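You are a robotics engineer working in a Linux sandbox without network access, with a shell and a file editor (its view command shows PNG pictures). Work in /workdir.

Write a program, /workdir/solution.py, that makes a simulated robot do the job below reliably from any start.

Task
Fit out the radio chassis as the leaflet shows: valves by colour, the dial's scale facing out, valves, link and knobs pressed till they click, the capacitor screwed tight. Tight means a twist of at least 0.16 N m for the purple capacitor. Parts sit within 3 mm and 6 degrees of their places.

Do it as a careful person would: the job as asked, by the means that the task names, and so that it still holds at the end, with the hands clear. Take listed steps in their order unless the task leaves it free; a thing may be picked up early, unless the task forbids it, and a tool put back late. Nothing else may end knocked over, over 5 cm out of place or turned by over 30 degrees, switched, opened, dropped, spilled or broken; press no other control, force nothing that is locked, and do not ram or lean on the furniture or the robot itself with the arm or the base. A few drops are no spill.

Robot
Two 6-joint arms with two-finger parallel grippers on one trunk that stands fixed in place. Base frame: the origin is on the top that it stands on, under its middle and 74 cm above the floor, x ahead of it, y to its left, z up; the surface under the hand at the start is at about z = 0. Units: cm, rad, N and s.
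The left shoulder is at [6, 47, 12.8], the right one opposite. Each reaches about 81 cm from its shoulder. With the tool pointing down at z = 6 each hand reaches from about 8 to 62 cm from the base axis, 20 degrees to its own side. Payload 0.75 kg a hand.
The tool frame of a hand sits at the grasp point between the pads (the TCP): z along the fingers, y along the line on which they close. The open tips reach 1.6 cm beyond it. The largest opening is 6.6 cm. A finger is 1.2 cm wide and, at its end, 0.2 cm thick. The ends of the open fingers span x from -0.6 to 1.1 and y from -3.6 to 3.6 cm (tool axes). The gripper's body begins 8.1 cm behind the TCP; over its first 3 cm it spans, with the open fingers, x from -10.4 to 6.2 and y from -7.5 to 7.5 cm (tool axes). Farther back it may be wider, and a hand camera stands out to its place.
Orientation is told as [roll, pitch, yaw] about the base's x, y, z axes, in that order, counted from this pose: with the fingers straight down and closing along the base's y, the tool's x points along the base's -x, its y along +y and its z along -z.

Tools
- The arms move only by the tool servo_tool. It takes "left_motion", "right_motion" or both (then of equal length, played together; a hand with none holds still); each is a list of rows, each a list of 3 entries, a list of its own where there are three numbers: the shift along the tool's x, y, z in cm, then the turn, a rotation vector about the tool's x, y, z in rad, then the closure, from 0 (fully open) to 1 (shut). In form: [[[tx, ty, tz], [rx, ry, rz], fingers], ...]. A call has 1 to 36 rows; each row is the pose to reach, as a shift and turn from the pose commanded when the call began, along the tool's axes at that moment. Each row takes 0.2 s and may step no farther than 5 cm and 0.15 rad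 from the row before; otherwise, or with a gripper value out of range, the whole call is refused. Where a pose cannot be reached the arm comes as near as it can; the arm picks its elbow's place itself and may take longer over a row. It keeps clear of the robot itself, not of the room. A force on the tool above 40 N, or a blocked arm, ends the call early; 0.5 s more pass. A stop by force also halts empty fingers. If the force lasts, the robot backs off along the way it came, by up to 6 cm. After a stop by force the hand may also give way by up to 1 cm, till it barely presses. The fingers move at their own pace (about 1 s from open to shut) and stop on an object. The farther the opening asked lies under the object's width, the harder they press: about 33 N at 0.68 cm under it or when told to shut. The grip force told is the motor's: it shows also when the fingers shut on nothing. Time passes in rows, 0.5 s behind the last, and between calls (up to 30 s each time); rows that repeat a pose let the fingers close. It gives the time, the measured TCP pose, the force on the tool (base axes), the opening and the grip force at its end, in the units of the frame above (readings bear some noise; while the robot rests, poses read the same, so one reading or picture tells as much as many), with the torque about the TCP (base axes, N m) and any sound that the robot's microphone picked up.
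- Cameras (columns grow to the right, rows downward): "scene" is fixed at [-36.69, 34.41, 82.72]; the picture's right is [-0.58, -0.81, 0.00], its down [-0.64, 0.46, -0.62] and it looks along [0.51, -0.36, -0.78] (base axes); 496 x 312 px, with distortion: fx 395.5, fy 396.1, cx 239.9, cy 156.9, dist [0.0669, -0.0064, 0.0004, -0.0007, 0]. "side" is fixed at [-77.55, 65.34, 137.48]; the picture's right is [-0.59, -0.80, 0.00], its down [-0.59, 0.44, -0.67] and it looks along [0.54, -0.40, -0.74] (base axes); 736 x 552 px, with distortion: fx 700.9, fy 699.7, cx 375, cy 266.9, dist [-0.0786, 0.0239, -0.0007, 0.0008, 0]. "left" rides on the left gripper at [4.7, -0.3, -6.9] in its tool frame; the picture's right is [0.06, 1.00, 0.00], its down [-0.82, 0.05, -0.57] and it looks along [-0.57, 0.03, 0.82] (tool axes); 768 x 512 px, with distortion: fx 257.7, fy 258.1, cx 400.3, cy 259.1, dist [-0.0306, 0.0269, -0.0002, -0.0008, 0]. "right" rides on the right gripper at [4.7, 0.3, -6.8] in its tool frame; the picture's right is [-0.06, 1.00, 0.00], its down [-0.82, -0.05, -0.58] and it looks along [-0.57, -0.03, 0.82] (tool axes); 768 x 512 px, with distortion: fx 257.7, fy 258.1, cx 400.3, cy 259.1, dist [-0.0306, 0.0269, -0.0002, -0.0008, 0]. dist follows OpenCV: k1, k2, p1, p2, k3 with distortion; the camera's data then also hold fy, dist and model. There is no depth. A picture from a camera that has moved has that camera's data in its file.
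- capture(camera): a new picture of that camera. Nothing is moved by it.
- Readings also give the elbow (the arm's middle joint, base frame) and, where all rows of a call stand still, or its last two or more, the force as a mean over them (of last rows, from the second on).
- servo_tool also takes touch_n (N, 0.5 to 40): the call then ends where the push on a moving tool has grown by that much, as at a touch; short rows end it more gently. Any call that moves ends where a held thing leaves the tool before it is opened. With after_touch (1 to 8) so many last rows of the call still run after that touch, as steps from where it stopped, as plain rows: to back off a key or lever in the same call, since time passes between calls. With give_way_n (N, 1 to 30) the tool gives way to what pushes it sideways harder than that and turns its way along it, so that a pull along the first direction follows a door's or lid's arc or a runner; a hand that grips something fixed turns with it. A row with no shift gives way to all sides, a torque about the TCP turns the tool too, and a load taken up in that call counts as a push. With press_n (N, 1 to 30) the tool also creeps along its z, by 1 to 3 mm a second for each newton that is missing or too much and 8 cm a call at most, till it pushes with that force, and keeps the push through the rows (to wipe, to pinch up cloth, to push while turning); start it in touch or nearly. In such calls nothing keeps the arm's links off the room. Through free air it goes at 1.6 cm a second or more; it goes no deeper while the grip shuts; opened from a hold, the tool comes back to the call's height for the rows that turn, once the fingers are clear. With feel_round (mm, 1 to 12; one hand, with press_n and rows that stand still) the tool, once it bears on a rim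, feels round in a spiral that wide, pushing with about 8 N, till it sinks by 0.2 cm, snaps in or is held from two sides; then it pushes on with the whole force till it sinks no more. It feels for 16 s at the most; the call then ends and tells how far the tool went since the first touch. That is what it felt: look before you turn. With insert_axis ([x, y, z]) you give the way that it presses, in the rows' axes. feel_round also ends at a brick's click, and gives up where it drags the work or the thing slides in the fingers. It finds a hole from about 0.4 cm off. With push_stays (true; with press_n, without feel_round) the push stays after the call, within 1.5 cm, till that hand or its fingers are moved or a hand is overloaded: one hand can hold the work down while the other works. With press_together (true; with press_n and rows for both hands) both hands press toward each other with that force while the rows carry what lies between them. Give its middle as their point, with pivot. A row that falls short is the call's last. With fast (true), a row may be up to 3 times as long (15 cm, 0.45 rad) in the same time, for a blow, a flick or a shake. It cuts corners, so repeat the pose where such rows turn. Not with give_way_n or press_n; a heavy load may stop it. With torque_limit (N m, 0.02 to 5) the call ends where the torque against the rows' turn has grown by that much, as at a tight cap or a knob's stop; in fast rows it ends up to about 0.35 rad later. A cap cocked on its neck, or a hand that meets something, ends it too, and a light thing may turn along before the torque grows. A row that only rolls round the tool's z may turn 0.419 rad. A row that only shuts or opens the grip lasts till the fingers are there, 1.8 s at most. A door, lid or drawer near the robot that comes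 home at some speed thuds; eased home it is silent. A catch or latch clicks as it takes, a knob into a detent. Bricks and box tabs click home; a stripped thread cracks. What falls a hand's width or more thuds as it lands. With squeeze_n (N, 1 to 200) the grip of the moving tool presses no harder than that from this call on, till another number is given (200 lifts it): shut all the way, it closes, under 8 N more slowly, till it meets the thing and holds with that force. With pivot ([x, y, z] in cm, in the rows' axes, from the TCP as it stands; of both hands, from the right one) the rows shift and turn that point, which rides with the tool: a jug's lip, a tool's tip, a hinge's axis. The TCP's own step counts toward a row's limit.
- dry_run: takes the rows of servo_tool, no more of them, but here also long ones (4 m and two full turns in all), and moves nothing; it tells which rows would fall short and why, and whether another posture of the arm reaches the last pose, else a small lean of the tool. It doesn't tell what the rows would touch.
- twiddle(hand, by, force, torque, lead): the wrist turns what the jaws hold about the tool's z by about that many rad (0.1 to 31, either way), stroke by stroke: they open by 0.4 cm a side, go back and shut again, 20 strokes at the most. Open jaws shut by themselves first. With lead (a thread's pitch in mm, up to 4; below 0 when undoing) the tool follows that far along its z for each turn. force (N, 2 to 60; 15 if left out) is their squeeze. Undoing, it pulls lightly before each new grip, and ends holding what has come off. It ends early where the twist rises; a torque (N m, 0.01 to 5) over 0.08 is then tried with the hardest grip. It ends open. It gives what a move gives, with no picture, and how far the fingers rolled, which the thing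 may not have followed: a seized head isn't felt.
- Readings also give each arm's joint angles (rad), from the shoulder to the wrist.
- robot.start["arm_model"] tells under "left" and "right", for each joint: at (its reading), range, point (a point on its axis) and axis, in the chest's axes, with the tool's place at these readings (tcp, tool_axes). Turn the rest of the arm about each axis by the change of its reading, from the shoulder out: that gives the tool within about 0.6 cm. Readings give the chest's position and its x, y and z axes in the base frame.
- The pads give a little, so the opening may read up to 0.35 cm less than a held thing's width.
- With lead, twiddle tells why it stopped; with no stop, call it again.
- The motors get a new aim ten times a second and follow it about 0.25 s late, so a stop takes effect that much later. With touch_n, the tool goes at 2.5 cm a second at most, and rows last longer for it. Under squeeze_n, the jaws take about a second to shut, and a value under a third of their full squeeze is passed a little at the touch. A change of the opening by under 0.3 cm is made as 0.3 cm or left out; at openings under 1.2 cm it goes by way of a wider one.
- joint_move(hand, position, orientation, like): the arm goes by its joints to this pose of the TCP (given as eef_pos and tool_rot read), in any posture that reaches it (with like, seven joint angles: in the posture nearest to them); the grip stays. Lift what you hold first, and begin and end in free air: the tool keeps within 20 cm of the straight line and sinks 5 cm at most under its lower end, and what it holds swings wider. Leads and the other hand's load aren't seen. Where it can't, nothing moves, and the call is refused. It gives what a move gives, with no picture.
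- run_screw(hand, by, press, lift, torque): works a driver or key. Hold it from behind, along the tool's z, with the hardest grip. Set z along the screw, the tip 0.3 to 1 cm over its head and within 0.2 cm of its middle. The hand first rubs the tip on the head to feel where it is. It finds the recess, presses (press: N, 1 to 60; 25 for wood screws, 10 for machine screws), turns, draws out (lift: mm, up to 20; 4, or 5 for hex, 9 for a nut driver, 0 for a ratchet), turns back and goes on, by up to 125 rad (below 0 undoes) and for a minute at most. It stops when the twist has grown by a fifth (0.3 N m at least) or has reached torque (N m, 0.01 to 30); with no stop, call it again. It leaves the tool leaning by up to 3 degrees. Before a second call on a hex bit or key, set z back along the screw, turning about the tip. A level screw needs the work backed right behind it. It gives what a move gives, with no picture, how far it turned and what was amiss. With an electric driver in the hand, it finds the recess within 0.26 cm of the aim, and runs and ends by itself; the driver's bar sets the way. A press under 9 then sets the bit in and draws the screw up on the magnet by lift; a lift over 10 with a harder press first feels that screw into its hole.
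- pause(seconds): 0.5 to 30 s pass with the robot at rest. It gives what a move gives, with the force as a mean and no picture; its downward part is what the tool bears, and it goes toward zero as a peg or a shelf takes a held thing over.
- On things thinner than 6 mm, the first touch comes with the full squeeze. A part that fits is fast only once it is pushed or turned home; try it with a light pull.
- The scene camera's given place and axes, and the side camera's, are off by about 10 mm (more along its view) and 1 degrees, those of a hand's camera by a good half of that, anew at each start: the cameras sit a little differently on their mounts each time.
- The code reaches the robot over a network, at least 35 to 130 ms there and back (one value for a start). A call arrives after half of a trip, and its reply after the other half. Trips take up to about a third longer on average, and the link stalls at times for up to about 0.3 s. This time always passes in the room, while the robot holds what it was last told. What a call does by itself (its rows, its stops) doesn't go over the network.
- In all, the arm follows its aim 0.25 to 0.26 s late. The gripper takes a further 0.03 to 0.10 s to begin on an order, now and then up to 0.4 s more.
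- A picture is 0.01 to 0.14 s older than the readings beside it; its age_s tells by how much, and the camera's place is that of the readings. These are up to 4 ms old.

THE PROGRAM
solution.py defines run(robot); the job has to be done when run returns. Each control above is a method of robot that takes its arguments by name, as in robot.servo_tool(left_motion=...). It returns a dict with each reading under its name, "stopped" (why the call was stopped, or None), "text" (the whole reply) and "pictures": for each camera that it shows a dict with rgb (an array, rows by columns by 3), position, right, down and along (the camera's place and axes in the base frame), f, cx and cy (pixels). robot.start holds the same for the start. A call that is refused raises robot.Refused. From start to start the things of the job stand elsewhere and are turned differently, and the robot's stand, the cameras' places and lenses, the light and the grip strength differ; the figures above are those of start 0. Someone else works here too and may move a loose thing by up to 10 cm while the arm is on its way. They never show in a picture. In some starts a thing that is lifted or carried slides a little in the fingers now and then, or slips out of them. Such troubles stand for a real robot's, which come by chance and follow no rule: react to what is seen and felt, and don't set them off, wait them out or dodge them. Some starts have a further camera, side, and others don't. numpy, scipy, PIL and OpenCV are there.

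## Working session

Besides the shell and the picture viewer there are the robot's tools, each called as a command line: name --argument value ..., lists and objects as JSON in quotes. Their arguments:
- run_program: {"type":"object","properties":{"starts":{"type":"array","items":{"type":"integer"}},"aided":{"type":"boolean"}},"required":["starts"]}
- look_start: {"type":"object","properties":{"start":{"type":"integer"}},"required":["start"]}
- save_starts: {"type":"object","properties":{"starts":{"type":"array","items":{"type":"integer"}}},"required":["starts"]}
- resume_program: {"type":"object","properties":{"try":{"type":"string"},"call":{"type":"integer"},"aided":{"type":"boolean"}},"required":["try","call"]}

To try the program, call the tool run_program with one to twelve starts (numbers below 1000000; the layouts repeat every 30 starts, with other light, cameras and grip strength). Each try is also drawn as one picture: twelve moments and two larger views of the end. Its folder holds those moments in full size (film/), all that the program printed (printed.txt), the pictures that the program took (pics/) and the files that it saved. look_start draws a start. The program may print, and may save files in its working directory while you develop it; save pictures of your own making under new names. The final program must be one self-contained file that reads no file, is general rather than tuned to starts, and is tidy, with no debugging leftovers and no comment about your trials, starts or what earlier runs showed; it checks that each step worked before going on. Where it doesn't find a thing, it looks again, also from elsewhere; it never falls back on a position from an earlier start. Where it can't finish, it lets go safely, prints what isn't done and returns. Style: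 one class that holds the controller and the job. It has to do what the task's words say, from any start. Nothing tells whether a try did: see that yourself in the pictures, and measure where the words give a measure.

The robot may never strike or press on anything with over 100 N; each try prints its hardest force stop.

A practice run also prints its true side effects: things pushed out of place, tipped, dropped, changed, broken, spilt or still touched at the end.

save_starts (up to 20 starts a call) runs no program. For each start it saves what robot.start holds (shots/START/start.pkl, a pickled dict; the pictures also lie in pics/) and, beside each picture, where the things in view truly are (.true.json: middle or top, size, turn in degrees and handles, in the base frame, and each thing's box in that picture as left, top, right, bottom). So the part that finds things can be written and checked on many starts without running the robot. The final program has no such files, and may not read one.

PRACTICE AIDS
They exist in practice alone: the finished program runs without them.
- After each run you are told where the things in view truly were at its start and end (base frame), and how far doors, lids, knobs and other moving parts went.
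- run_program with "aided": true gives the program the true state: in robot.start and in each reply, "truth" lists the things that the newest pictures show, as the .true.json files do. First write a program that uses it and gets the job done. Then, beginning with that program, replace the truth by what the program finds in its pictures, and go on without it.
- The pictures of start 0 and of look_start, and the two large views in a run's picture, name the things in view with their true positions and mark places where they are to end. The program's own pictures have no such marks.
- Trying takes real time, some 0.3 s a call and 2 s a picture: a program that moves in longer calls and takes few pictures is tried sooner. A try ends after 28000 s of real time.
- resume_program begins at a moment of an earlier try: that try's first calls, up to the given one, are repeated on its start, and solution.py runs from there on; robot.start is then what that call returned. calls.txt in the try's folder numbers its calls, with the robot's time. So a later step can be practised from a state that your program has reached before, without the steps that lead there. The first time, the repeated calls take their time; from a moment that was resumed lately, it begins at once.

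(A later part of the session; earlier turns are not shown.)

```bash
cd /workdir/dev; cat src/8find.py src/9job.py; cat aid.py
```

```text
    def refer(self, picture):
        """Lets the arm go by the chassis as this picture shows it, until it next travels."""
        guess = picture.pose
        picture.clear = picture.clear.copy()
        for part in self.parts:
            pose = self.where(picture.arm) @ picture.arm.held if part is picture.arm.part else part.pose
            corners = apply(inverse(guess) @ pose, part_points(part.name) * (1.15, 1.15, 1))
            if corners[:, 2].min() > 0.5:
                cv2.fillConvexPoly(picture.clear, cv2.convexHull(pixels(picture, corners).astype(np.int32)), 0)
        seen = self.sight_chassis(picture, 1.9)
        picture.arm.local = picture.pose @ inverse(guess) @ picture.arm.local
        picture.clear = self.finger_mask(picture, picture.gap)
        return seen

    def survey(self, arm, round_=0):
        """Pictures of an arm's side of the table; each round looks from elsewhere."""
        self.make_room(arm)
        pictures = []
        for x, y in ((27, 30), (22, 41), (15, 27), (6, 25)):
            yaw, higher = arm.side * (0, -0.6, 0.5)[round_ % 3], 2 * (round_ % 3)
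            with contextlib.suppress(Trouble):
                self.travel(arm, self.base @ tool((x + higher, arm.side * (y - higher), 22 + higher), yaw, -0.2))
                pictures.append(self.snap(arm))
        return pictures

    def area(self, xs, ys):
        return np.array([xs, ys]) + self.base[:2, 3:]

    def missing(self, name):
        return sum(step_name == name for step_name, _ in STEPS) - sum(part.name == name for part in self.parts)

    def vacant(self, name, pose):
        """Whether a part could be at pose, given all that is known to be elsewhere."""
        middle = apply(pose, KINDS[name].height / 2 * UP)
        return (distances(middle[None, None], self.solids()[1:]).min() > 0.4 * KINDS[name].width
                and all(other != name or np.linalg.norm((pose - mirage)[:3, 3]) > 1.5 for other, mirage in self.mirages))

    def seek(self, pictures, name):
        """Adds the missing parts of a kind that the pictures show."""
        paint, height, foot = SIGNS[name]
        yaws = {"can": np.arange(6) * np.pi / 12, "dial": np.arange(96) * np.pi / 48}.get(name, [0])
        rests = [upright(0, 0, foot, yaw) for yaw in yaws]
        found = []
        for score, pose in search(pictures, name, rests, (paint, height), 0.33, self.area((-4, 45), (-56, 56))):
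            views = [picture for picture in pictures if in_view(picture, name, pose) > 0.7]
            if score > 0.12 and views and self.vacant(name, pose):
                pose, rating = max((relocate(picture, name, pose, 1.2) for picture in views), key=lambda each: each[1])
                found.append((score + rating, shifted(pose, (foot - pose[2, 3]) * UP)))
        for merit, pose in sorted(found, key=lambda each: -each[0]):
            if self.missing(name) and merit > 0.5 and self.vacant(name, pose):
                self.parts.append(SimpleNamespace(name=name, pose=pose, fitted=False))

    def seek_leaflet(self, pictures):
        rests = [upright(0, 0, 0, yaw) for yaw in np.arange(-0.5, 0.51, 0.04)]
        score, pose = next(search(pictures, "leaflet", rests, ("paper", 6), 1, self.area((28, 48), (-30, 30))))
        if score > 0.4:
            self.fixtures["leaflet"] = Solid(pose @ LEANING @ frame((0.5, 0, 0)), (1, 42, 30))

    def take_stock(self, pictures):
        if "leaflet" not in self.fixtures:
            self.seek_leaflet(pictures)
        for name in SIGNS:
            if self.missing(name):
                self.seek(pictures, name)
        for part in self.parts:
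            if part.name == "dial" and "block" not in self.fixtures:
                self.fixtures["block"] = Solid(shifted(part.pose, -part.pose[2, 3] * UP), (4.5, 14.5, 2))

    def get_ready(self):
        """Calibrates both arms and finds all parts, looking again while some are missing."""
        pictures = []
        for hand in ("right", "left"):
            self.learn_arm(self.arms[hand], hand == "right")
            pictures += self.survey(self.arms[hand])
        self.take_stock(pictures)
        for round_ in (1, 2):
            if any(map(self.missing, SIGNS)) or "leaflet" not in self.fixtures:
                self.take_stock([picture for arm in self.arms.values() for picture in self.survey(arm, round_)])

    def look_around(self, name, plan, round_):
        """Looks for a part that is missing, first on the side where it was last."""
        arms = sorted(self.arms.values(), key=lambda arm: plan is None or arm is not plan.arm)
        for arm in arms:
            if self.missing(name):
                self.take_stock(self.survey(arm, round_))

    def lose(self, part):
        self.parts = [other for other in self.parts if other is not part]
        return Lost(f"the {part.name} is not where it was")

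    def sight_held(self, picture):
        """Notes how the held part has moved in the fingers, and whether it is still there."""
        arm, here = picture.arm, self.where(picture.arm)
        name, kind, pose = arm.part.name, KINDS[arm.part.name], here @ arm.held
        if self.gap(arm) < 0.6 * kind.gap:
            raise Lost(f"the {name} has slipped out")
        slid = (here @ arm.taken - pose)[2, 3]
        pivot = frame(apply(pose, kind.hold * UP), spin((0, 0, heading(here))))
        shifts = grid(np.arange(-0.16, 0.17, 0.08), [0], np.arange(-2, 0.21, 0.06) + slid)
        spread = [0.04 if name == "dial" else 0.1, 0.07, 0.1, 0.008, 0.015, 0.01 if kind.turns <= 4 else 1e-5]
        pose, rating = locate(picture, name, pose, pivot, spread, shifts, margin=0.08)
        if rating > 0.17:
            arm.held = inverse(here) @ pose

    def is_home(self, arm, part):
        """Looks at a part that was let go. Where it plainly sits too high or askew, notes that."""
        picture, seat = self.snap(arm), part.pose
        self.refer(picture)
        shifts = grid(np.arange(-0.4, 0.41, 0.1), np.arange(-0.4, 0.41, 0.1), np.arange(-0.2, 3, 0.15))
        spread = [0.1, 0.1, 0.1, 1e-5, 1e-5, 0.05 if KINDS[part.name].turns <= 4 else 1e-5]
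        pose, rating = locate(picture, part.name, seat, seat, spread, shifts, margin=0.1)
        if rating < SEEN or abs(pose - seat)[:3, 3].max() < 0.45:
            return True
        part.pose = pose
        return False
    # ---- handling parts

    def checked(self, reply):
        if reply["stopped"]:
            raise Trouble(reply["stopped"])

    def take(self, plan):
        """Looks at the part from close by, comes down round it, looks again, grips it and lifts it."""
        arm, part, kind = plan.arm, plan.part, KINDS[plan.part.name]
        self.grip(arm, kind.width + PLAY)
        self.travel(arm, shifted(plan.pick @ plan.grasp, plan.lift * UP))
        for _ in range(4):
            pose, rating = relocate(self.snap(arm), part.name, plan.pick, 1.2)
            if rating < SEEN:
                raise self.lose(part)
            miss = np.linalg.norm((pose - plan.pick)[:2, 3])
            part.pose = plan.pick = pose
            if miss < 0.4:
                break
            self.checked(self.move(arm, shifted(pose @ plan.grasp, plan.lift * UP)))
        goal = plan.pick @ plan.grasp
        self.checked(self.move(arm, shifted(goal, plan.lift * UP), shifted(goal, 0.2 * UP), stride=1, touch_n=22))
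        self.settle(arm, goal, 0.1)
        if np.linalg.norm((self.where(arm) - goal)[:3, 3]) > 0.6:
            raise Trouble(f"the hand does not get down to the {part.name}")
        pose, rating = relocate(self.snap(arm), part.name, plan.pick, 0.45)
        if rating > 0.2:
            part.pose = plan.pick = pose
        self.settle(arm, plan.pick @ plan.grasp, 0.1)
        held = inverse(self.where(arm)) @ plan.pick
        self.grip(arm, 0, squeeze_n=200)
        if abs(self.gap(arm) - kind.gap) > (0.2 if part.name == "dial" else 0.5):
            raise Lost(f"the {part.name} is not in the fingers")
        held[1, 3] = 0
        arm.part, arm.held, arm.taken = part, held, held
        self.checked(self.move(arm, shifted(self.where(arm), 2 * UP), stride=0.5))
        self.checked(self.move(arm, shifted(plan.pick @ plan.grasp, plan.lift * UP)))
        self.sight_held(self.snap(arm))

    def carrying(self, arm, foot, height):
        """The tool's pose that has the held part upright over foot, at a height."""
        return shifted(foot, (height - foot[2, 3]) * UP) @ inverse(arm.held)

    def align(self, arm, foot, height):
        """Brings the held part over foot, going by what the camera shows of the part and the chassis."""
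        for _ in range(4):
            picture = self.snap(arm)
            self.refer(picture)
            self.sight_held(picture)
            goal = self.carrying(arm, foot, height)
            miss = np.linalg.norm((self.where(arm) @ arm.held - foot)[:2, 3])
            self.settle(arm, goal, 0.05)
            if miss < 0.2:
                return

    def foot_height(self, arm):
        return (self.where(arm) @ arm.held)[2, 3]

    def sink(self, arm, foot, height):
        """Lowers the held part in short steps. Tells whether it got down without being caught."""
        start = self.foot_height(arm)
        for level in np.linspace(start, height, int(abs(start - height) / 1.1) + 2)[1:]:
            self.checked(self.move(arm, self.carrying(arm, foot, level), stride=0.3, free=False))
            if self.foot_height(arm) > level + 0.35:
                return False
        return True

    def press(self, arm, foot, force):
        pose = self.carrying(arm, foot, self.foot_height(arm))
        return self.push(arm, pose, force, (pose @ arm.held)[:3, 3])

    def seat(self, arm, foot, spring):
        """Lowers the held part onto foot and presses it home. Tells whether that worked."""
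        self.clicked = False
        if not self.sink(arm, foot, spring or foot[2, 3] + 0.2):
            return False
        if spring:
            for force in (8, 13, 17, 21, 25, 29):
                if self.clicked or self.press(arm, foot, force)["stopped"]:
                    break
        self.press(arm, foot, 4)
        return self.clicked if spring else self.foot_height(arm) < foot[2, 3] + 0.4

    def slot_in(self, arm, foot):
        """Lets the dial's near end into its post first and draws it up to that post's back, then levels it."""
        near = np.sign(self.shoulder(arm)[1] - foot[1, 3])
        loose, snug = (foot @ frame((0, near * shift, 0), spin((-0.1 * near, 0, 0))) for shift in (-0.35, 0.15))
        self.settle(arm, self.carrying(arm, loose, 8.2))
        if not self.sink(arm, loose, 6.6):
            return False
        self.settle(arm, self.carrying(arm, snug, 6.6), 0.1, 2)
        self.checked(self.move(arm, self.carrying(arm, shifted(foot, (0, 0.12 * near, 0)), 5.9), stride=0.2, free=False))
        return self.foot_height(arm) < 6.25

    def roll(self, arm, angles, end, force=0, **options):
        """Turns the wrist alone, with the other joints at angles and pressing down with force."""
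        turns = np.linspace(self.joints(arm)[5], end, int(abs(end - self.joints(arm)[5]) / 0.14) + 2)[1:]
        if not force:
            return self.play(arm, [np.r_[angles[:5], turn] for turn in turns])
        load = self.load(arm, angles, -force * UP, np.array([*STUD, DECK]))
        aim = angles + load + np.clip(load / 0.003, -1, 1) * self.slack(arm, angles)[0]
        return self.command(arm, [np.r_[aim[:5], turn] for turn in turns], **options)

    def screw(self, arm):
        """Runs the capacitor down with a light grip, then tightens it in small steps with the hardest."""
        kind, here = KINDS["capacitor"], self.where(arm)
        angles = self.angles_for(arm, tool((*STUD, here[2, 3]), heading(here)), self.joints(arm))
        clockwise = -np.sign(self.forward(arm, angles)[1][5, 5])

        def regrip(turn, squeeze):
            self.rest(arm)
            self.grip(arm, kind.width + PLAY)
            self.roll(arm, angles, turn)
            self.settle(arm, self.true_pose(arm, np.r_[angles[:5], turn]))
            self.grip(arm, 0, squeeze_n=squeeze)
            if abs(self.gap(arm) - kind.gap) > 0.4:
                raise Lost("the capacitor is not in the fingers")

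        for _ in range(9):
            if self.roll(arm, angles, 2.8 * clockwise, 4, torque_limit=0.1)["stopped"]:
                regrip(-0.5 * clockwise, 200)
                twists = []
                while len(twists) < 16 and max(twists, default=0) < 0.36:
                    reply = self.command(arm, [self.joints(arm) + arm.lead + (0, 0, 0, 0, 0, 0.03 * clockwise)])
                    twists.append(reply[arm.hand + "_moment"][2])
                if max(twists) >= 0.36 or np.mean(twists[-4:]) > 0.24:
                    self.rest(arm)
                    return
            regrip(-2.8 * clockwise, 10)
        raise Trouble("the capacitor does not tighten")

    def release(self, arm, foot):
        """Opens the fingers and rises clear of the part, which stays at foot."""
        part, kind = arm.part, KINDS[arm.part.name]
        self.grip(arm, kind.width + PLAY)
        part.pose, arm.part = foot, None
        self.rise(arm, kind.height - kind.hold + 3)

    def rise(self, arm, by):
        here = self.where(arm)
        self.move(arm, shifted(here, min(by, self.headroom(arm, here) + 1) * UP), stride=1)

    def put(self, plan):
        """Brings the held part to its seat, feeling round for the way in if it is caught."""
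        arm, part = plan.arm, plan.part
        spring = KINDS[part.name].spring if plan.final else None
        self.travel(arm, self.carrying(arm, plan.seat, plan.hover))
        for shift in [(0, 0), (0, 0), *(0.25 * np.array([np.cos(k), np.sin(k)]) for k in np.arange(0, 12, 2.4))]:
            foot = shifted(plan.seat, (*shift, 0))
            self.align(arm, foot, plan.hover)
            if (part.name != "dial" or self.slot_in(arm, foot)) and self.seat(arm, foot, spring):
                break
            self.checked(self.move(arm, self.carrying(arm, foot, plan.hover), stride=0.5))
        else:
            raise Trouble(f"the {part.name} does not go in")
        rest = plan.seat
        if part.name == "capacitor" and plan.final:
            self.screw(arm)
            rest = shifted(rest, -0.4 * UP)
        self.release(arm, rest)
        part.fitted = plan.final and self.is_home(arm, part) and (self.clicked or not spring)

    def let_go(self, plan):
        """Frees a hand after trouble: what it still holds is set down where it came from."""
        arm = plan.arm
        if arm.part is not None and self.gap(arm) > 0.6 * KINDS[arm.part.name].gap and arm.closure == 1:
            self.travel(arm, self.carrying(arm, plan.pick, plan.pick[2, 3] + plan.lift))
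            self.sink(arm, plan.pick, plan.pick[2, 3])
            self.release(arm, plan.pick)
        else:
            if arm.part is not None:
                self.lose(arm.part)
            arm.part = None
            self.grip(arm, KINDS[plan.part.name].width + PLAY)
            self.rise(arm, 5)

    # ---- the job

    def fit(self, name, place):
        """Puts a part of a kind into its place, trying again after trouble."""
        troubles = []
        while len(troubles) < 6:
            plan = None
            try:
                plan = self.choose(name, upright(*place, KINDS[name].seat))
                self.take(plan)
                self.put(plan)
                if plan.part.fitted:
                    return
                if plan.final:
                    raise Trouble(f"the {name} is not home")
            except Trouble as trouble:
                troubles.append(trouble)
                if plan is not None:
                    self.let_go(plan)
                self.look_around(name, plan, len(troubles))
        raise troubles[-1]

    def work(self):
        steps = list(STEPS)
        try:
            self.get_ready()
            while steps:
                self.fit(*steps[0])
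                del steps[0]
        except (Trouble, self.robot.Refused) as trouble:
            print(f"Stopped: {trouble}. Not fitted: {', '.join(name for name, _ in steps)}.")
        else:
            print("The chassis is fitted out.")
        for arm in self.arms.values():
            with contextlib.suppress(Trouble, self.robot.Refused):
                self.park(arm)


def run(robot):
    RadioFitter(robot).work()
"""development harness: logs everything; the truth can stand in for perception"""
import sys,time,traceback; sys.path.insert(0,'/workdir/dev')
from radio import *; import radio; from rec import say; import pickle
NAMES={'coil can':'can','capacitor':'capacitor','link':'link','shield':'shield','dial plate':'dial','knob':'knob',**{c+' radio':c for c in VALVES}}
def name_of(t): return next((v for k,v in NAMES.items() if k in t['name']),None)
def pose_of(t,y0): return upright(t['centre'][0]-19,t['centre'][1]-y0,t['foot_top_z'][0],np.radians(t['yaw']+90))
def yaw_of(T): return np.arctan2(-T[0,1],T[1,1])
def wrap(a,p): return (a+p/2)%p-p/2
class Log(RadioFitter):
    def __init__(s,robot):
        s.n=0; s.truth=robot.start.get('truth',[]); s.shot=None; s.t=0; super().__init__(robot)
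    @property
    def y0(s): return round(-s.base[1,3]/5)*5
    def call(s,name,**k):
        rep=super().call(name,**k); s.n+=1; s.t=rep.get('time',s.t)
        if name=='capture': s.truth=rep.get('truth',[]); s.shot=rep['pictures'][k['camera']]
        elif name!='dry_run':
            if rep.get('stopped'): say('   STOP',s.n,rep['stopped'][:150])
            if rep.get('heard'): say('   HEARD',s.n,rep['heard'])
        return rep
    def snap(s,arm):
        p=super().snap(arm); p.truth=s.truth; p.n=s.n; p.shot=s.shot; return p
    def keep(s,p,tag,**k):
        d=dict(tag=tag,n=p.n,shot={**p.shot,'rgb':cv2.imencode('.png',p.shot['rgb'][...,::-1])[1]},pose=p.pose,cam=s.camera(p.arm),gap=p.gap,hand=p.arm.hand,truth=p.truth,y0=s.y0,base=s.base,
               parts=[(q.name,q.pose,q.fitted) for q in s.parts],local=p.arm.local,held=p.arm.held if p.arm.part else None,holding=p.arm.part and p.arm.part.name,fixtures={k:tuple(f) for k,f in s.fixtures.items()},**k)
        with open('data.pkl','ab') as f: pickle.dump(d,f)
    def true(s,name,at,truth=None):
        c=[t for t in (s.truth if truth is None else truth) if name_of(t)==name]
        return min(c,key=lambda t:np.linalg.norm((pose_of(t,s.y0)-at)[:3,3])) if c else None
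    def survey(s,arm,*a,**k):
        P=super().survey(arm,*a,**k)
        for p in P: s.keep(p,'survey')
        return P
    def choose(s,name,seat):
        t=time.process_time(); p=super().choose(name,seat)
        say(f"PLAN {name} {'' if p.final else 'relay '}{p.arm.hand} lean {np.arcsin(-p.grasp[2,0]):.2f} yaw {np.degrees(yaw_of(p.pick@p.grasp)):.0f}/{np.degrees(yaw_of(p.seat@p.grasp)):.0f} cost {p.cost:.1f} from",p.pick[:3,3],f'call {s.n} t {s.t:.0f} cpu {time.process_time()-t:.1f}/{time.process_time():.0f}'); return p
    def refer(s,p):
        g=p.pose; ok=super().refer(p); T=s.where(p.arm)
        say('   refer',ok and f'{p.fit.hits} {p.fit.share:.2f}','shift',(p.pose@inverse(g)@T-T)[:3,3],'rot',six(p.pose@inverse(g))[3:]*57); return ok
    def seat(s,arm,foot,spring):
        ok=super().seat(arm,foot,spring); say('   seat',ok,(s.where(arm)@arm.held-foot)[:3,3],'force',s.state[arm.hand+'_contact_force']); return ok
    def press(s,arm,foot,force):
        r=super().press(arm,foot,force); say('      press',force,(s.where(arm)@arm.held-foot)[:3,3],s.state[arm.hand+'_contact_force']); return r
    def screw(s,arm):
        s.twists=[]; super().screw(arm); say('   twists',s.twists[-22:])
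    def command(s,arm,aims,**o):
        r=super().command(arm,aims,**o)
        if hasattr(s,'twists'): s.twists.append(r[arm.hand+'_moment'][2])
        return r
    def sink(s,arm,foot,h):
        ok=super().sink(arm,foot,h); say('      sink',ok,'to',round(h,2),'off',(s.where(arm)@arm.held-foot)[:2,3],'z',round(s.foot_height(arm),2)); return ok
    def slot_in(s,arm,foot):
        ok=super().slot_in(arm,foot); p=s.snap(arm); t=s.true('dial',foot); s.keep(p,'slot',name='dial',guess=s.where(arm)@arm.held)
        say('      slot',ok,(s.where(arm)@arm.held-foot)[:3,3],t and (t['centre'],t['foot_top_z'],t['tilt'])); return ok
    def fit(s,name,place):
        for a in s.arms.values(): a.picture.shot=None
        if s.skip: s.skip-=1; return
        A={h:{k:v for k,v in vars(a).items() if k not in('picture','sightings')} for h,a in s.arms.items()}
        with open('state.pkl','ab') as f: pickle.dump((s.n,s.step,dict(arms=A,base=s.base,parts=s.parts,fixtures={k:tuple(f) for k,f in s.fixtures.items()})),f)
        say('STEP',s.step,name,'call',s.n); s.step+=1
        if s.step<=s.last: super().fit(name,place)
    skip=step=0; last=99; resume=None
    def get_ready(s):
        if not s.resume: return super().get_ready()
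        with open(f'/workdir/runs/{s.resume[0]}/state.pkl','rb') as f:
            while True:
                n,step,d=pickle.load(f)
                if n>=s.resume[1]: break
        s.n=n; s.skip=s.step=step; s.base=d['base']; s.parts=d['parts']; s.fixtures={k:Solid(*x) for k,x in d['fixtures'].items()}
        for h,a in d['arms'].items(): s.arms[h]=SimpleNamespace(**a,sightings=[]); s.snap(s.arms[h])
    def new_arm(s,hand): return None if s.resume else super().new_arm(hand)
    def let_go(s,plan):
        say('TROUBLE',s.n,repr(sys.exc_info()[1]),'gap',s.gap(plan.arm)); super().let_go(plan)
    def work(s):
        try: super().work()
        except Exception: say(traceback.format_exc()); raise
        say('END t',s.t,'calls',s.n,'cpu',time.process_time(),'fitted',sum(p.fitted for p in s.parts))
    def diff(s,name,pose,truth=None,T=None):
        t=s.true(name,pose,truth)
        if t is None: return ''
        q=pose_of(t,s.y0); d=(q-pose)[:3,3]; k=KINDS[name]
        return f"true-est {d if T is None else d@T[:3,:3]}"+(f" dyaw {np.degrees(wrap(yaw_of(q)-yaw_of(pose),2*np.pi/k.turns)):.1f}" if k.turns<5 else '')+f" tilt {t['tilt']}"
    def take_stock(s,pictures):
        old=list(s.parts); t=time.process_time(); super().take_stock(pictures); T=[t for p in pictures for t in p.truth]
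        for p in s.parts:
            if not any(p is q for q in old): say('   found',p.name,p.pose[:3,3],s.diff(p.name,p.pose,T))
        say('STOCK missing',[n for n in SIGNS if s.missing(n)],list(s.fixtures),'cpu',round(time.process_time()-t,1))
    def take(s,plan):
        real=radio.relocate
        def spy(p,name,pose,reach):
            q,r=real(p,name,pose,reach); s.keep(p,'close' if reach>1 else 'low',name=name,guess=pose)
            say('   look',p.n,reach,f'{r:.2f}','shift',(q-pose)[:3,3],s.diff(name,q)); return q,r
        radio.relocate=spy
        try: super().take(plan)
        finally: radio.relocate=real
    def sight_held(s,p):
        arm=p.arm; T=s.where(arm); now=T@arm.held; over=hasattr(p,'fit'); name=arm.part.name
        s.keep(p,'over' if over else 'held',name=name,guess=now); super().sight_held(p); new=T@arm.held
        say('   held',p.n,'over' if over else 'free',f'{rate(p,name,new)[0]:.2f}','shift',(new-now)[:3,3],'lean',np.degrees(six(T@arm.held@inverse(T@arm.taken))[3:]@T[:3,:3]).round(1),s.diff(name,new),'gap',s.gap(arm))
    def is_home(s,arm,part):
        g=part.pose; ok=super().is_home(arm,part); p=arm.picture; s.keep(p,'home',name=part.name,guess=g)
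        say('   HOME',part.name,ok,f'{rate(p,part.name,part.pose)[0]:.2f}',(part.pose-g)[:3,3],s.diff(part.name,g)); return ok
    def look_around(s,name,plan,count):
        say('LOOK',name,count,repr(sys.exc_info()[1])); super().look_around(name,plan,count)
```

```bash
cd /workdir; cp solution.py dev/solution_log.py; cat solution.py; cp dev/radio.py solution.py; python -c "import solution"; ls runs | tail -12; cat dev/ed.py dev/build.py dev/dat.py
```

```text
import sys; sys.path.insert(0,'/workdir/dev')
from aid import *
def run(robot): Log(robot).work()
015_start7
015_start8
016_start30
016_start31
016_start35
016_start36
016_start39
016_start41
016_start42
016_start44
016_start45
016_start47
import subprocess
def sub(f,a,b,n=1):
    import glob; f=glob.glob(f'/workdir/dev/src/{f}*')[0]
    s=open(f).read(); assert s.count(a)>=1,(f,a); assert n==0 or s.count(a)==n,(s.count(a),a); open(f,'w').write(s.replace(a,b))
def cut(f,a,b,new=''):
    import glob; f=glob.glob(f'/workdir/dev/src/{f}*')[0]
    s=open(f).read(); i=s.index(a); j=s.index(b,i+1) if b else len(s); open(f,'w').write(s[:i]+new+s[j:])
import atexit; atexit.register(lambda:subprocess.run(['python','/workdir/dev/build.py']))
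import glob
open('/workdir/dev/radio.py','w').write(''.join(open(f).read() for f in sorted(glob.glob('/workdir/dev/src/*.py'))))
import sys,glob,pickle; sys.path.insert(0,'/workdir/dev')
from radio import *; import radio; from aid import name_of,pose_of,yaw_of,wrap; from mont import mont
np.set_printoptions(suppress=True,precision=2,linewidth=200)
def raw(run):
    with open(f'/workdir/runs/{run}/data.pkl','rb') as f:
        while True:
            try: yield pickle.load(f)
            except EOFError: return
class F(RadioFitter):
    def __init__(s): pass
    def camera(s,arm): return arm.cam
def pic(d,run=''):
    p=develop({**d['shot'],'rgb':cv2.imdecode(d['shot']['rgb'],1)[...,::-1]}); vars(p).update({k:v for k,v in d.items() if k!='shot'})
    p.run=run; p.whole=p.clear; p.arm=SimpleNamespace(cam=d['cam'],hand=d['hand'],sightings=[]); p.clear=F().finger_mask(p,p.gap); p.angles=None; return p
def data(runs,want=lambda d:True):
    for run in sorted(r.split('/')[-1] for g in runs.split(',') for r in glob.glob(f'/workdir/runs/{g}*')):
        try:
            for d in raw(run+'/'[:0]):
                if want(d): yield pic(d,run)
        except FileNotFoundError: pass
def show(p,X,half=70,k=2.5,rows=None,pose=None,gam=.8,text=None,col=(0,255,0)):
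    u=pixels(p,apply(inverse(p.pose),X)); M=np.array([[-k,0,k*(half+u[0])],[0,-k,k*(half+u[1])]])
    o=cv2.warpAffine(p.rgb,M,(int(2*half*k),)*2,flags=cv2.INTER_CUBIC); o=np.ascontiguousarray((255*(np.clip(o,0,255)/255)**gam).astype(np.uint8)[...,::-1])
    if rows is not None:
        for q in pixels(p,apply(inverse(p.pose)@(np.eye(4) if pose is None else pose),rows[:,:3])):
            x,y=(M@[*q,1]).round().astype(int)
            if 0<=x<o.shape[1]-1 and 0<=y<o.shape[0]-1: o[y:y+(1+(k>1.6)),x:x+(1+(k>1.6))]=col
    if text: cv2.putText(o,text,(3,13),0,0.45,(0,255,255),1)
    return o
```

run_program --starts '[60,62]'

```text
start 60: the program ran to its end; ended at 820 s after 557 calls; force stops 0; side effects: none; picture: runs/017_start60/film.png
truly, at the start (base frame, cm): copper valve shield middle [3.0, 23.7, 3.3], turned -117.0 degrees; square coil can middle [31.8, -20.0, 2.9], turned -96.0 degrees; square coil can middle [24.5, -24.5, 2.9], turned -68.0 degrees; tuning dial plate middle [16.6, -32.8, 3.4], turned -101.0 degrees; red radio valve middle [22.4, 27.7, 4.8], turned -94.0 degrees; yellow radio valve middle [29.0, 33.4, 5.4], turned -94.0 degrees; green radio valve middle [22.9, 33.8, 4.5], turned -94.0 degrees; blue radio valve middle [28.2, 21.1, 5.2], turned -94.0 degrees; white radio valve middle [28.6, 27.2, 5.8], turned -94.0 degrees; voltage link middle [22.0, 21.5, 2.5], turned -94.0 degrees; purple capacitor middle [34.2, -30.1, 3.0], turned -115.0 degrees; radio knob middle [8.7, -22.3, 1.0], turned -96.0 degrees; radio knob middle [16.9, -20.2, 1.0], turned -98.0 degrees; radio knob middle [5.0, -30.0, 1.0], turned -110.0 degrees; radio leaflet middle [49.4, 0.7, 13.3], turned -77.0 degrees; valve block middle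 [25.5, 27.5, 1.0], turned -94.0 degrees
truly, at the end (base frame, cm): copper valve shield middle [19.4, 0.0, 7.7], turned -147.0 degrees; square coil can middle [25.8, 6.6, 7.1], turned -91.0 degrees; square coil can middle [25.8, 13.0, 7.1], turned -179.0 degrees; tuning dial plate middle [12.4, 7.9, 7.0], turned -90.0 degrees; red radio valve middle [19.4, 12.4, 8.5], turned -138.0 degrees; yellow radio valve middle [19.4, 6.2, 9.0], turned -18.0 degrees; green radio valve middle [19.4, 0.0, 8.1], turned -94.0 degrees; blue radio valve middle [19.4, -6.2, 8.9], turned -95.0 degrees; white radio valve middle [19.4, -12.4, 9.5], turned 114.0 degrees; voltage link middle [25.8, -5.4, 6.1], turned 146.0 degrees; purple capacitor middle [25.8, 0.4, 7.4], turned -86.0 degrees; radio knob middle [12.8, -8.2, 5.7], turned 36.0 degrees; radio knob middle [12.8, -13.4, 5.7], turned -173.0 degrees; radio knob middle [12.8, -3.0, 5.7], turned 38.0 degrees; dial block middle [16.5, -32.8, 1.0], turned -102.0 degrees; valve block middle [25.5, 27.4, 1.0], turned -94.0 degrees
The chassis is fitted out.

start 62: the program ran to its end; ended at 1270 s after 1038 calls; force stops 0; side effects: none; picture: runs/017_start62/film.png
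truly, at the start (base frame, cm): copper valve shield middle [10.2, 20.5, 3.3], turned -109.0 degrees; square coil can middle [29.5, -20.3, 2.9], turned -70.0 degrees; square coil can middle [25.7, -28.1, 2.9], turned -83.0 degrees; tuning dial plate middle [19.1, -27.0, 3.4], turned -90.0 degrees; red radio valve middle [21.4, 33.3, 4.8], turned -99.0 degrees; yellow radio valve middle [28.5, 38.5, 5.4], turned -99.0 degrees; green radio valve middle [22.4, 39.4, 4.5], turned -99.0 degrees; blue radio valve middle [26.7, 26.2, 5.2], turned -99.0 degrees; white radio valve middle [27.6, 32.4, 5.8], turned -99.0 degrees; voltage link middle [20.5, 27.2, 2.5], turned -99.0 degrees; purple capacitor middle [24.0, -37.5, 3.0], turned -94.0 degrees; radio knob middle [2.2, -23.8, 1.0], turned -113.0 degrees; radio knob middle [11.1, -30.0, 1.0], turned -55.0 degrees; radio knob middle [11.6, -23.9, 1.0], turned -94.0 degrees; radio chassis middle [19.0, 0.0, 4.6], turned -90.0 degrees; radio leaflet middle [48.8, -5.8, 13.3], turned -104.0 degrees
truly, at the end (base frame, cm): copper valve shield middle [19.3, -0.1, 7.7], turned -154.0 degrees; square coil can middle [25.6, 6.5, 7.1], turned -90.0 degrees; square coil can middle [25.5, 12.9, 7.1], turned -178.0 degrees; tuning dial plate middle [15.1, -26.7, 1.3], turned -91.0 degrees; red radio valve middle [19.2, 12.3, 8.5], turned -158.0 degrees; yellow radio valve middle [19.2, 6.1, 9.0], turned -38.0 degrees; green radio valve middle [19.3, -0.1, 8.1], turned -98.0 degrees; blue radio valve middle [19.3, -6.3, 8.8], turned -159.0 degrees; white radio valve middle [19.4, -12.5, 9.5], turned 113.0 degrees; voltage link middle [25.7, -5.5, 6.1], turned 157.0 degrees; purple capacitor middle [25.7, 0.3, 7.4], turned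 -42.0 degrees; radio knob middle [2.2, -23.8, 1.0], turned -113.0 degrees; radio knob middle [11.0, -30.0, 1.0], turned -56.0 degrees; radio knob middle [10.3, -23.8, 1.0], turned -92.0 degrees; valve block middle [24.5, 32.8, 1.0], turned -99.0 degrees; dial block middle [19.3, -27.0, 1.0], turned -91.0 degrees
Stopped: the dial is not in the fingers. Not fitted: dial, knob, knob, knob.
```

View /workdir/runs/017_start62/film.png

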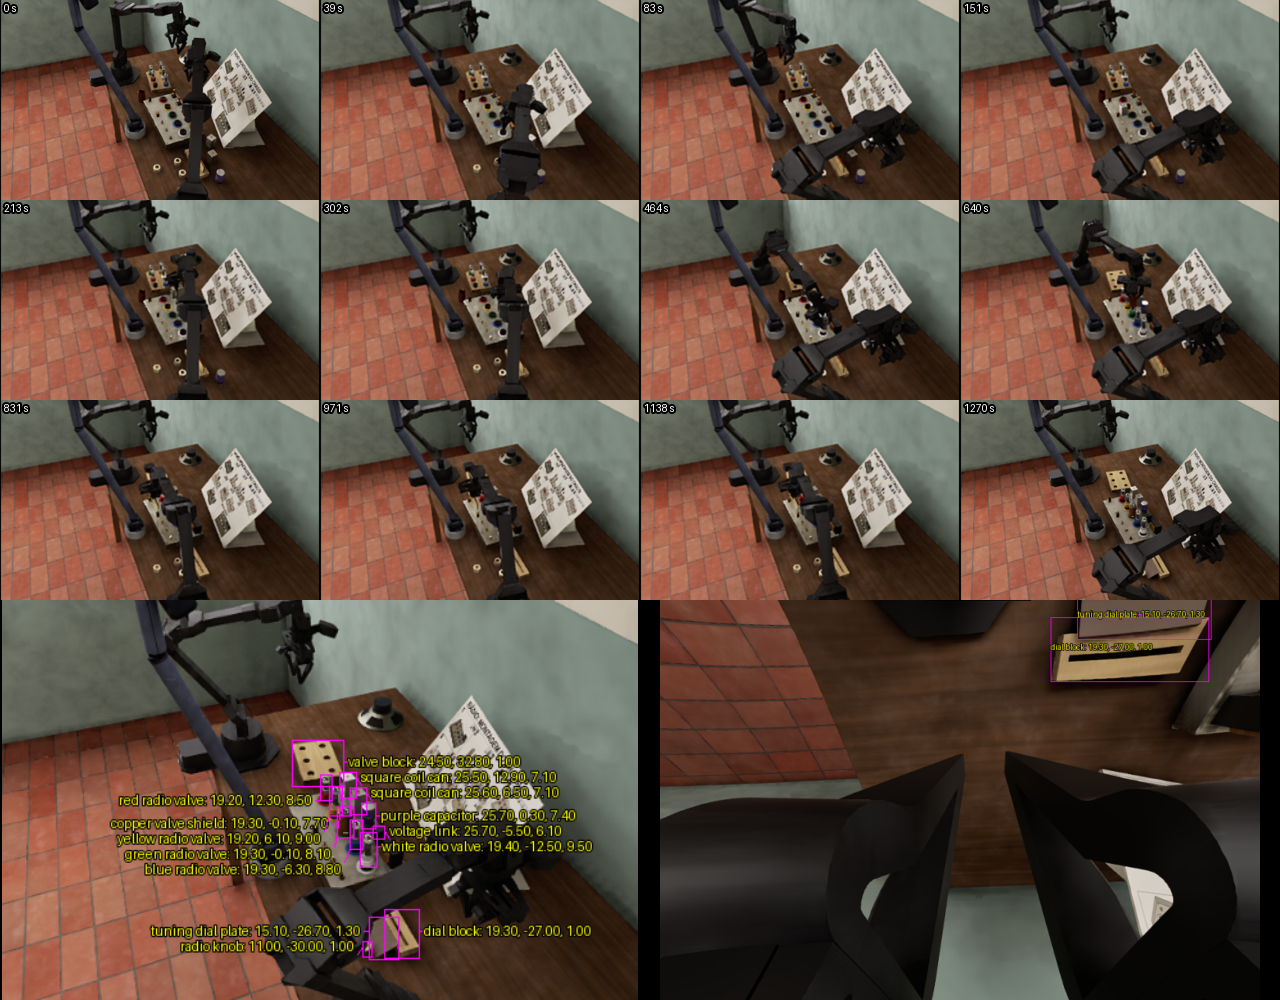

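```bash
cd /workdir; ls runs/017_start62 runs/017_start62/pics | head -30; ls runs/017_start62/pics | wc -l; tail -n 420 runs/017_start62/calls.txt | cut -c1-200 | head -150
```

```text
runs/017_start62:
calls.txt
film
film.png
pics
printed.txt
solution.py

runs/017_start62/pics:
000_left.json
000_left.png
000_right.json
000_right.png
000_scene.json
000_scene.png
000_side.json
000_side.png
004_right.json
004_right.png
007_right.json
007_right.png
010_right.json
010_right.png
012_right.json
012_right.png
015_right.json
015_right.png
017_right.json
017_right.png
020_right.json
324
619 845.1 s servo_tool
620 845.9 s servo_tool
621 847.5 s servo_tool
622 848.9 s servo_tool
623 850.3 s servo_tool
624 852.0 s servo_tool
625 852.0 s capture
626 852.9 s servo_tool
627 853.9 s servo_tool
628 854.7 s servo_tool
629 855.5 s servo_tool
630 856.3 s servo_tool
631 857.5 s servo_tool
632 858.7 s servo_tool
633 859.5 s servo_tool
634 860.3 s servo_tool
635 862.1 s servo_tool
636 863.5 s servo_tool
637 864.9 s servo_tool
638 866.5 s servo_tool
639 866.6 s capture
640 867.5 s servo_tool
641 868.3 s servo_tool
642 869.1 s servo_tool
643 869.9 s servo_tool
644 870.0 s capture
645 870.8 s servo_tool
646 871.6 s servo_tool
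647 872.4 s servo_tool
648 873.2 s servo_tool
649 874.0 s servo_tool
650 874.9 s servo_tool
651 875.6 s servo_tool
652 876.9 s servo_tool
653 878.1 s servo_tool
654 878.9 s servo_tool
655 880.5 s servo_tool
656 881.7 s servo_tool
657 883.3 s servo_tool
658 883.4 s capture
659 884.2 s servo_tool
660 885.0 s servo_tool
661 885.8 s servo_tool
662 886.6 s servo_tool
663 886.7 s capture
664 887.6 s servo_tool
665 888.4 s servo_tool
666 889.2 s servo_tool
667 890.0 s servo_tool
668 891.0 s servo_tool
669 891.8 s servo_tool
670 892.6 s servo_tool
671 893.4 s servo_tool
672 894.8 s servo_tool
673 896.0 s servo_tool
674 896.8 s servo_tool
675 897.6 s servo_tool
676 899.5 s servo_tool
677 901.0 s servo_tool
678 901.0 s capture
679 901.9 s servo_tool
680 902.7 s servo_tool
681 903.5 s servo_tool
682 904.3 s servo_tool
683 904.4 s capture
684 905.4 s servo_tool
685 906.2 s servo_tool
686 907.0 s servo_tool
687 908.0 s servo_tool
688 908.8 s servo_tool
689 910.0 s servo_tool
690 911.0 s servo_tool
691 911.8 s servo_tool
692 912.6 s servo_tool
693 914.2 s servo_tool
694 915.4 s servo_tool
695 917.0 s servo_tool
696 917.1 s capture
697 918.1 s servo_tool
698 919.0 s servo_tool
699 919.8 s servo_tool
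700 920.6 s servo_tool
701 920.7 s capture
702 921.8 s servo_tool
703 923.0 s servo_tool
704 924.2 s servo_tool
705 925.0 s servo_tool
706 925.9 s servo_tool
707 927.5 s servo_tool
708 928.7 s servo_tool
709 930.1 s servo_tool
710 931.7 s servo_tool
711 937.1 s servo_tool
712 938.5 s servo_tool
713 939.7 s servo_tool
714 940.9 s servo_tool
715 942.1 s servo_tool
716 943.5 s servo_tool
717 944.7 s servo_tool
718 946.4 s servo_tool
719 946.5 s dry_run
720 946.6 s dry_run
721 947.6 s servo_tool
722 949.2 s servo_tool
723 949.5 s capture
724 952.6 s servo_tool
725 953.7 s servo_tool
726 953.8 s capture
727 954.7 s servo_tool
728 956.1 s servo_tool
729 957.7 s servo_tool
730 958.9 s servo_tool
731 959.0 s capture
732 964.7 s servo_tool
733 964.8 s capture
734 965.8 s servo_tool
735 966.6 s servo_tool
736 967.4 s servo_tool
737 968.2 s servo_tool
738 968.3 s capture
739 969.1 s servo_tool
740 969.9 s servo_tool
741 970.7 s servo_tool
742 971.5 s servo_tool
743 972.3 s servo_tool
744 973.1 s servo_tool
745 974.3 s servo_tool
746 975.5 s servo_tool
747 976.3 s servo_tool
748 978.0 s servo_tool
749 979.2 s servo_tool
750 980.9 s servo_tool
751 980.9 s capture
752 981.8 s servo_tool
753 982.6 s servo_tool
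754 983.4 s servo_tool
755 984.2 s servo_tool
756 985.2 s servo_tool
757 986.0 s servo_tool
758 987.2 s servo_tool
759 988.4 s servo_tool
760 989.2 s servo_tool
761 990.8 s servo_tool
762 992.0 s servo_tool
763 993.6 s servo_tool
764 993.7 s capture
765 994.6 s servo_tool
766 995.4 s servo_tool
767 996.2 s servo_tool
768 997.0 s servo_tool
```

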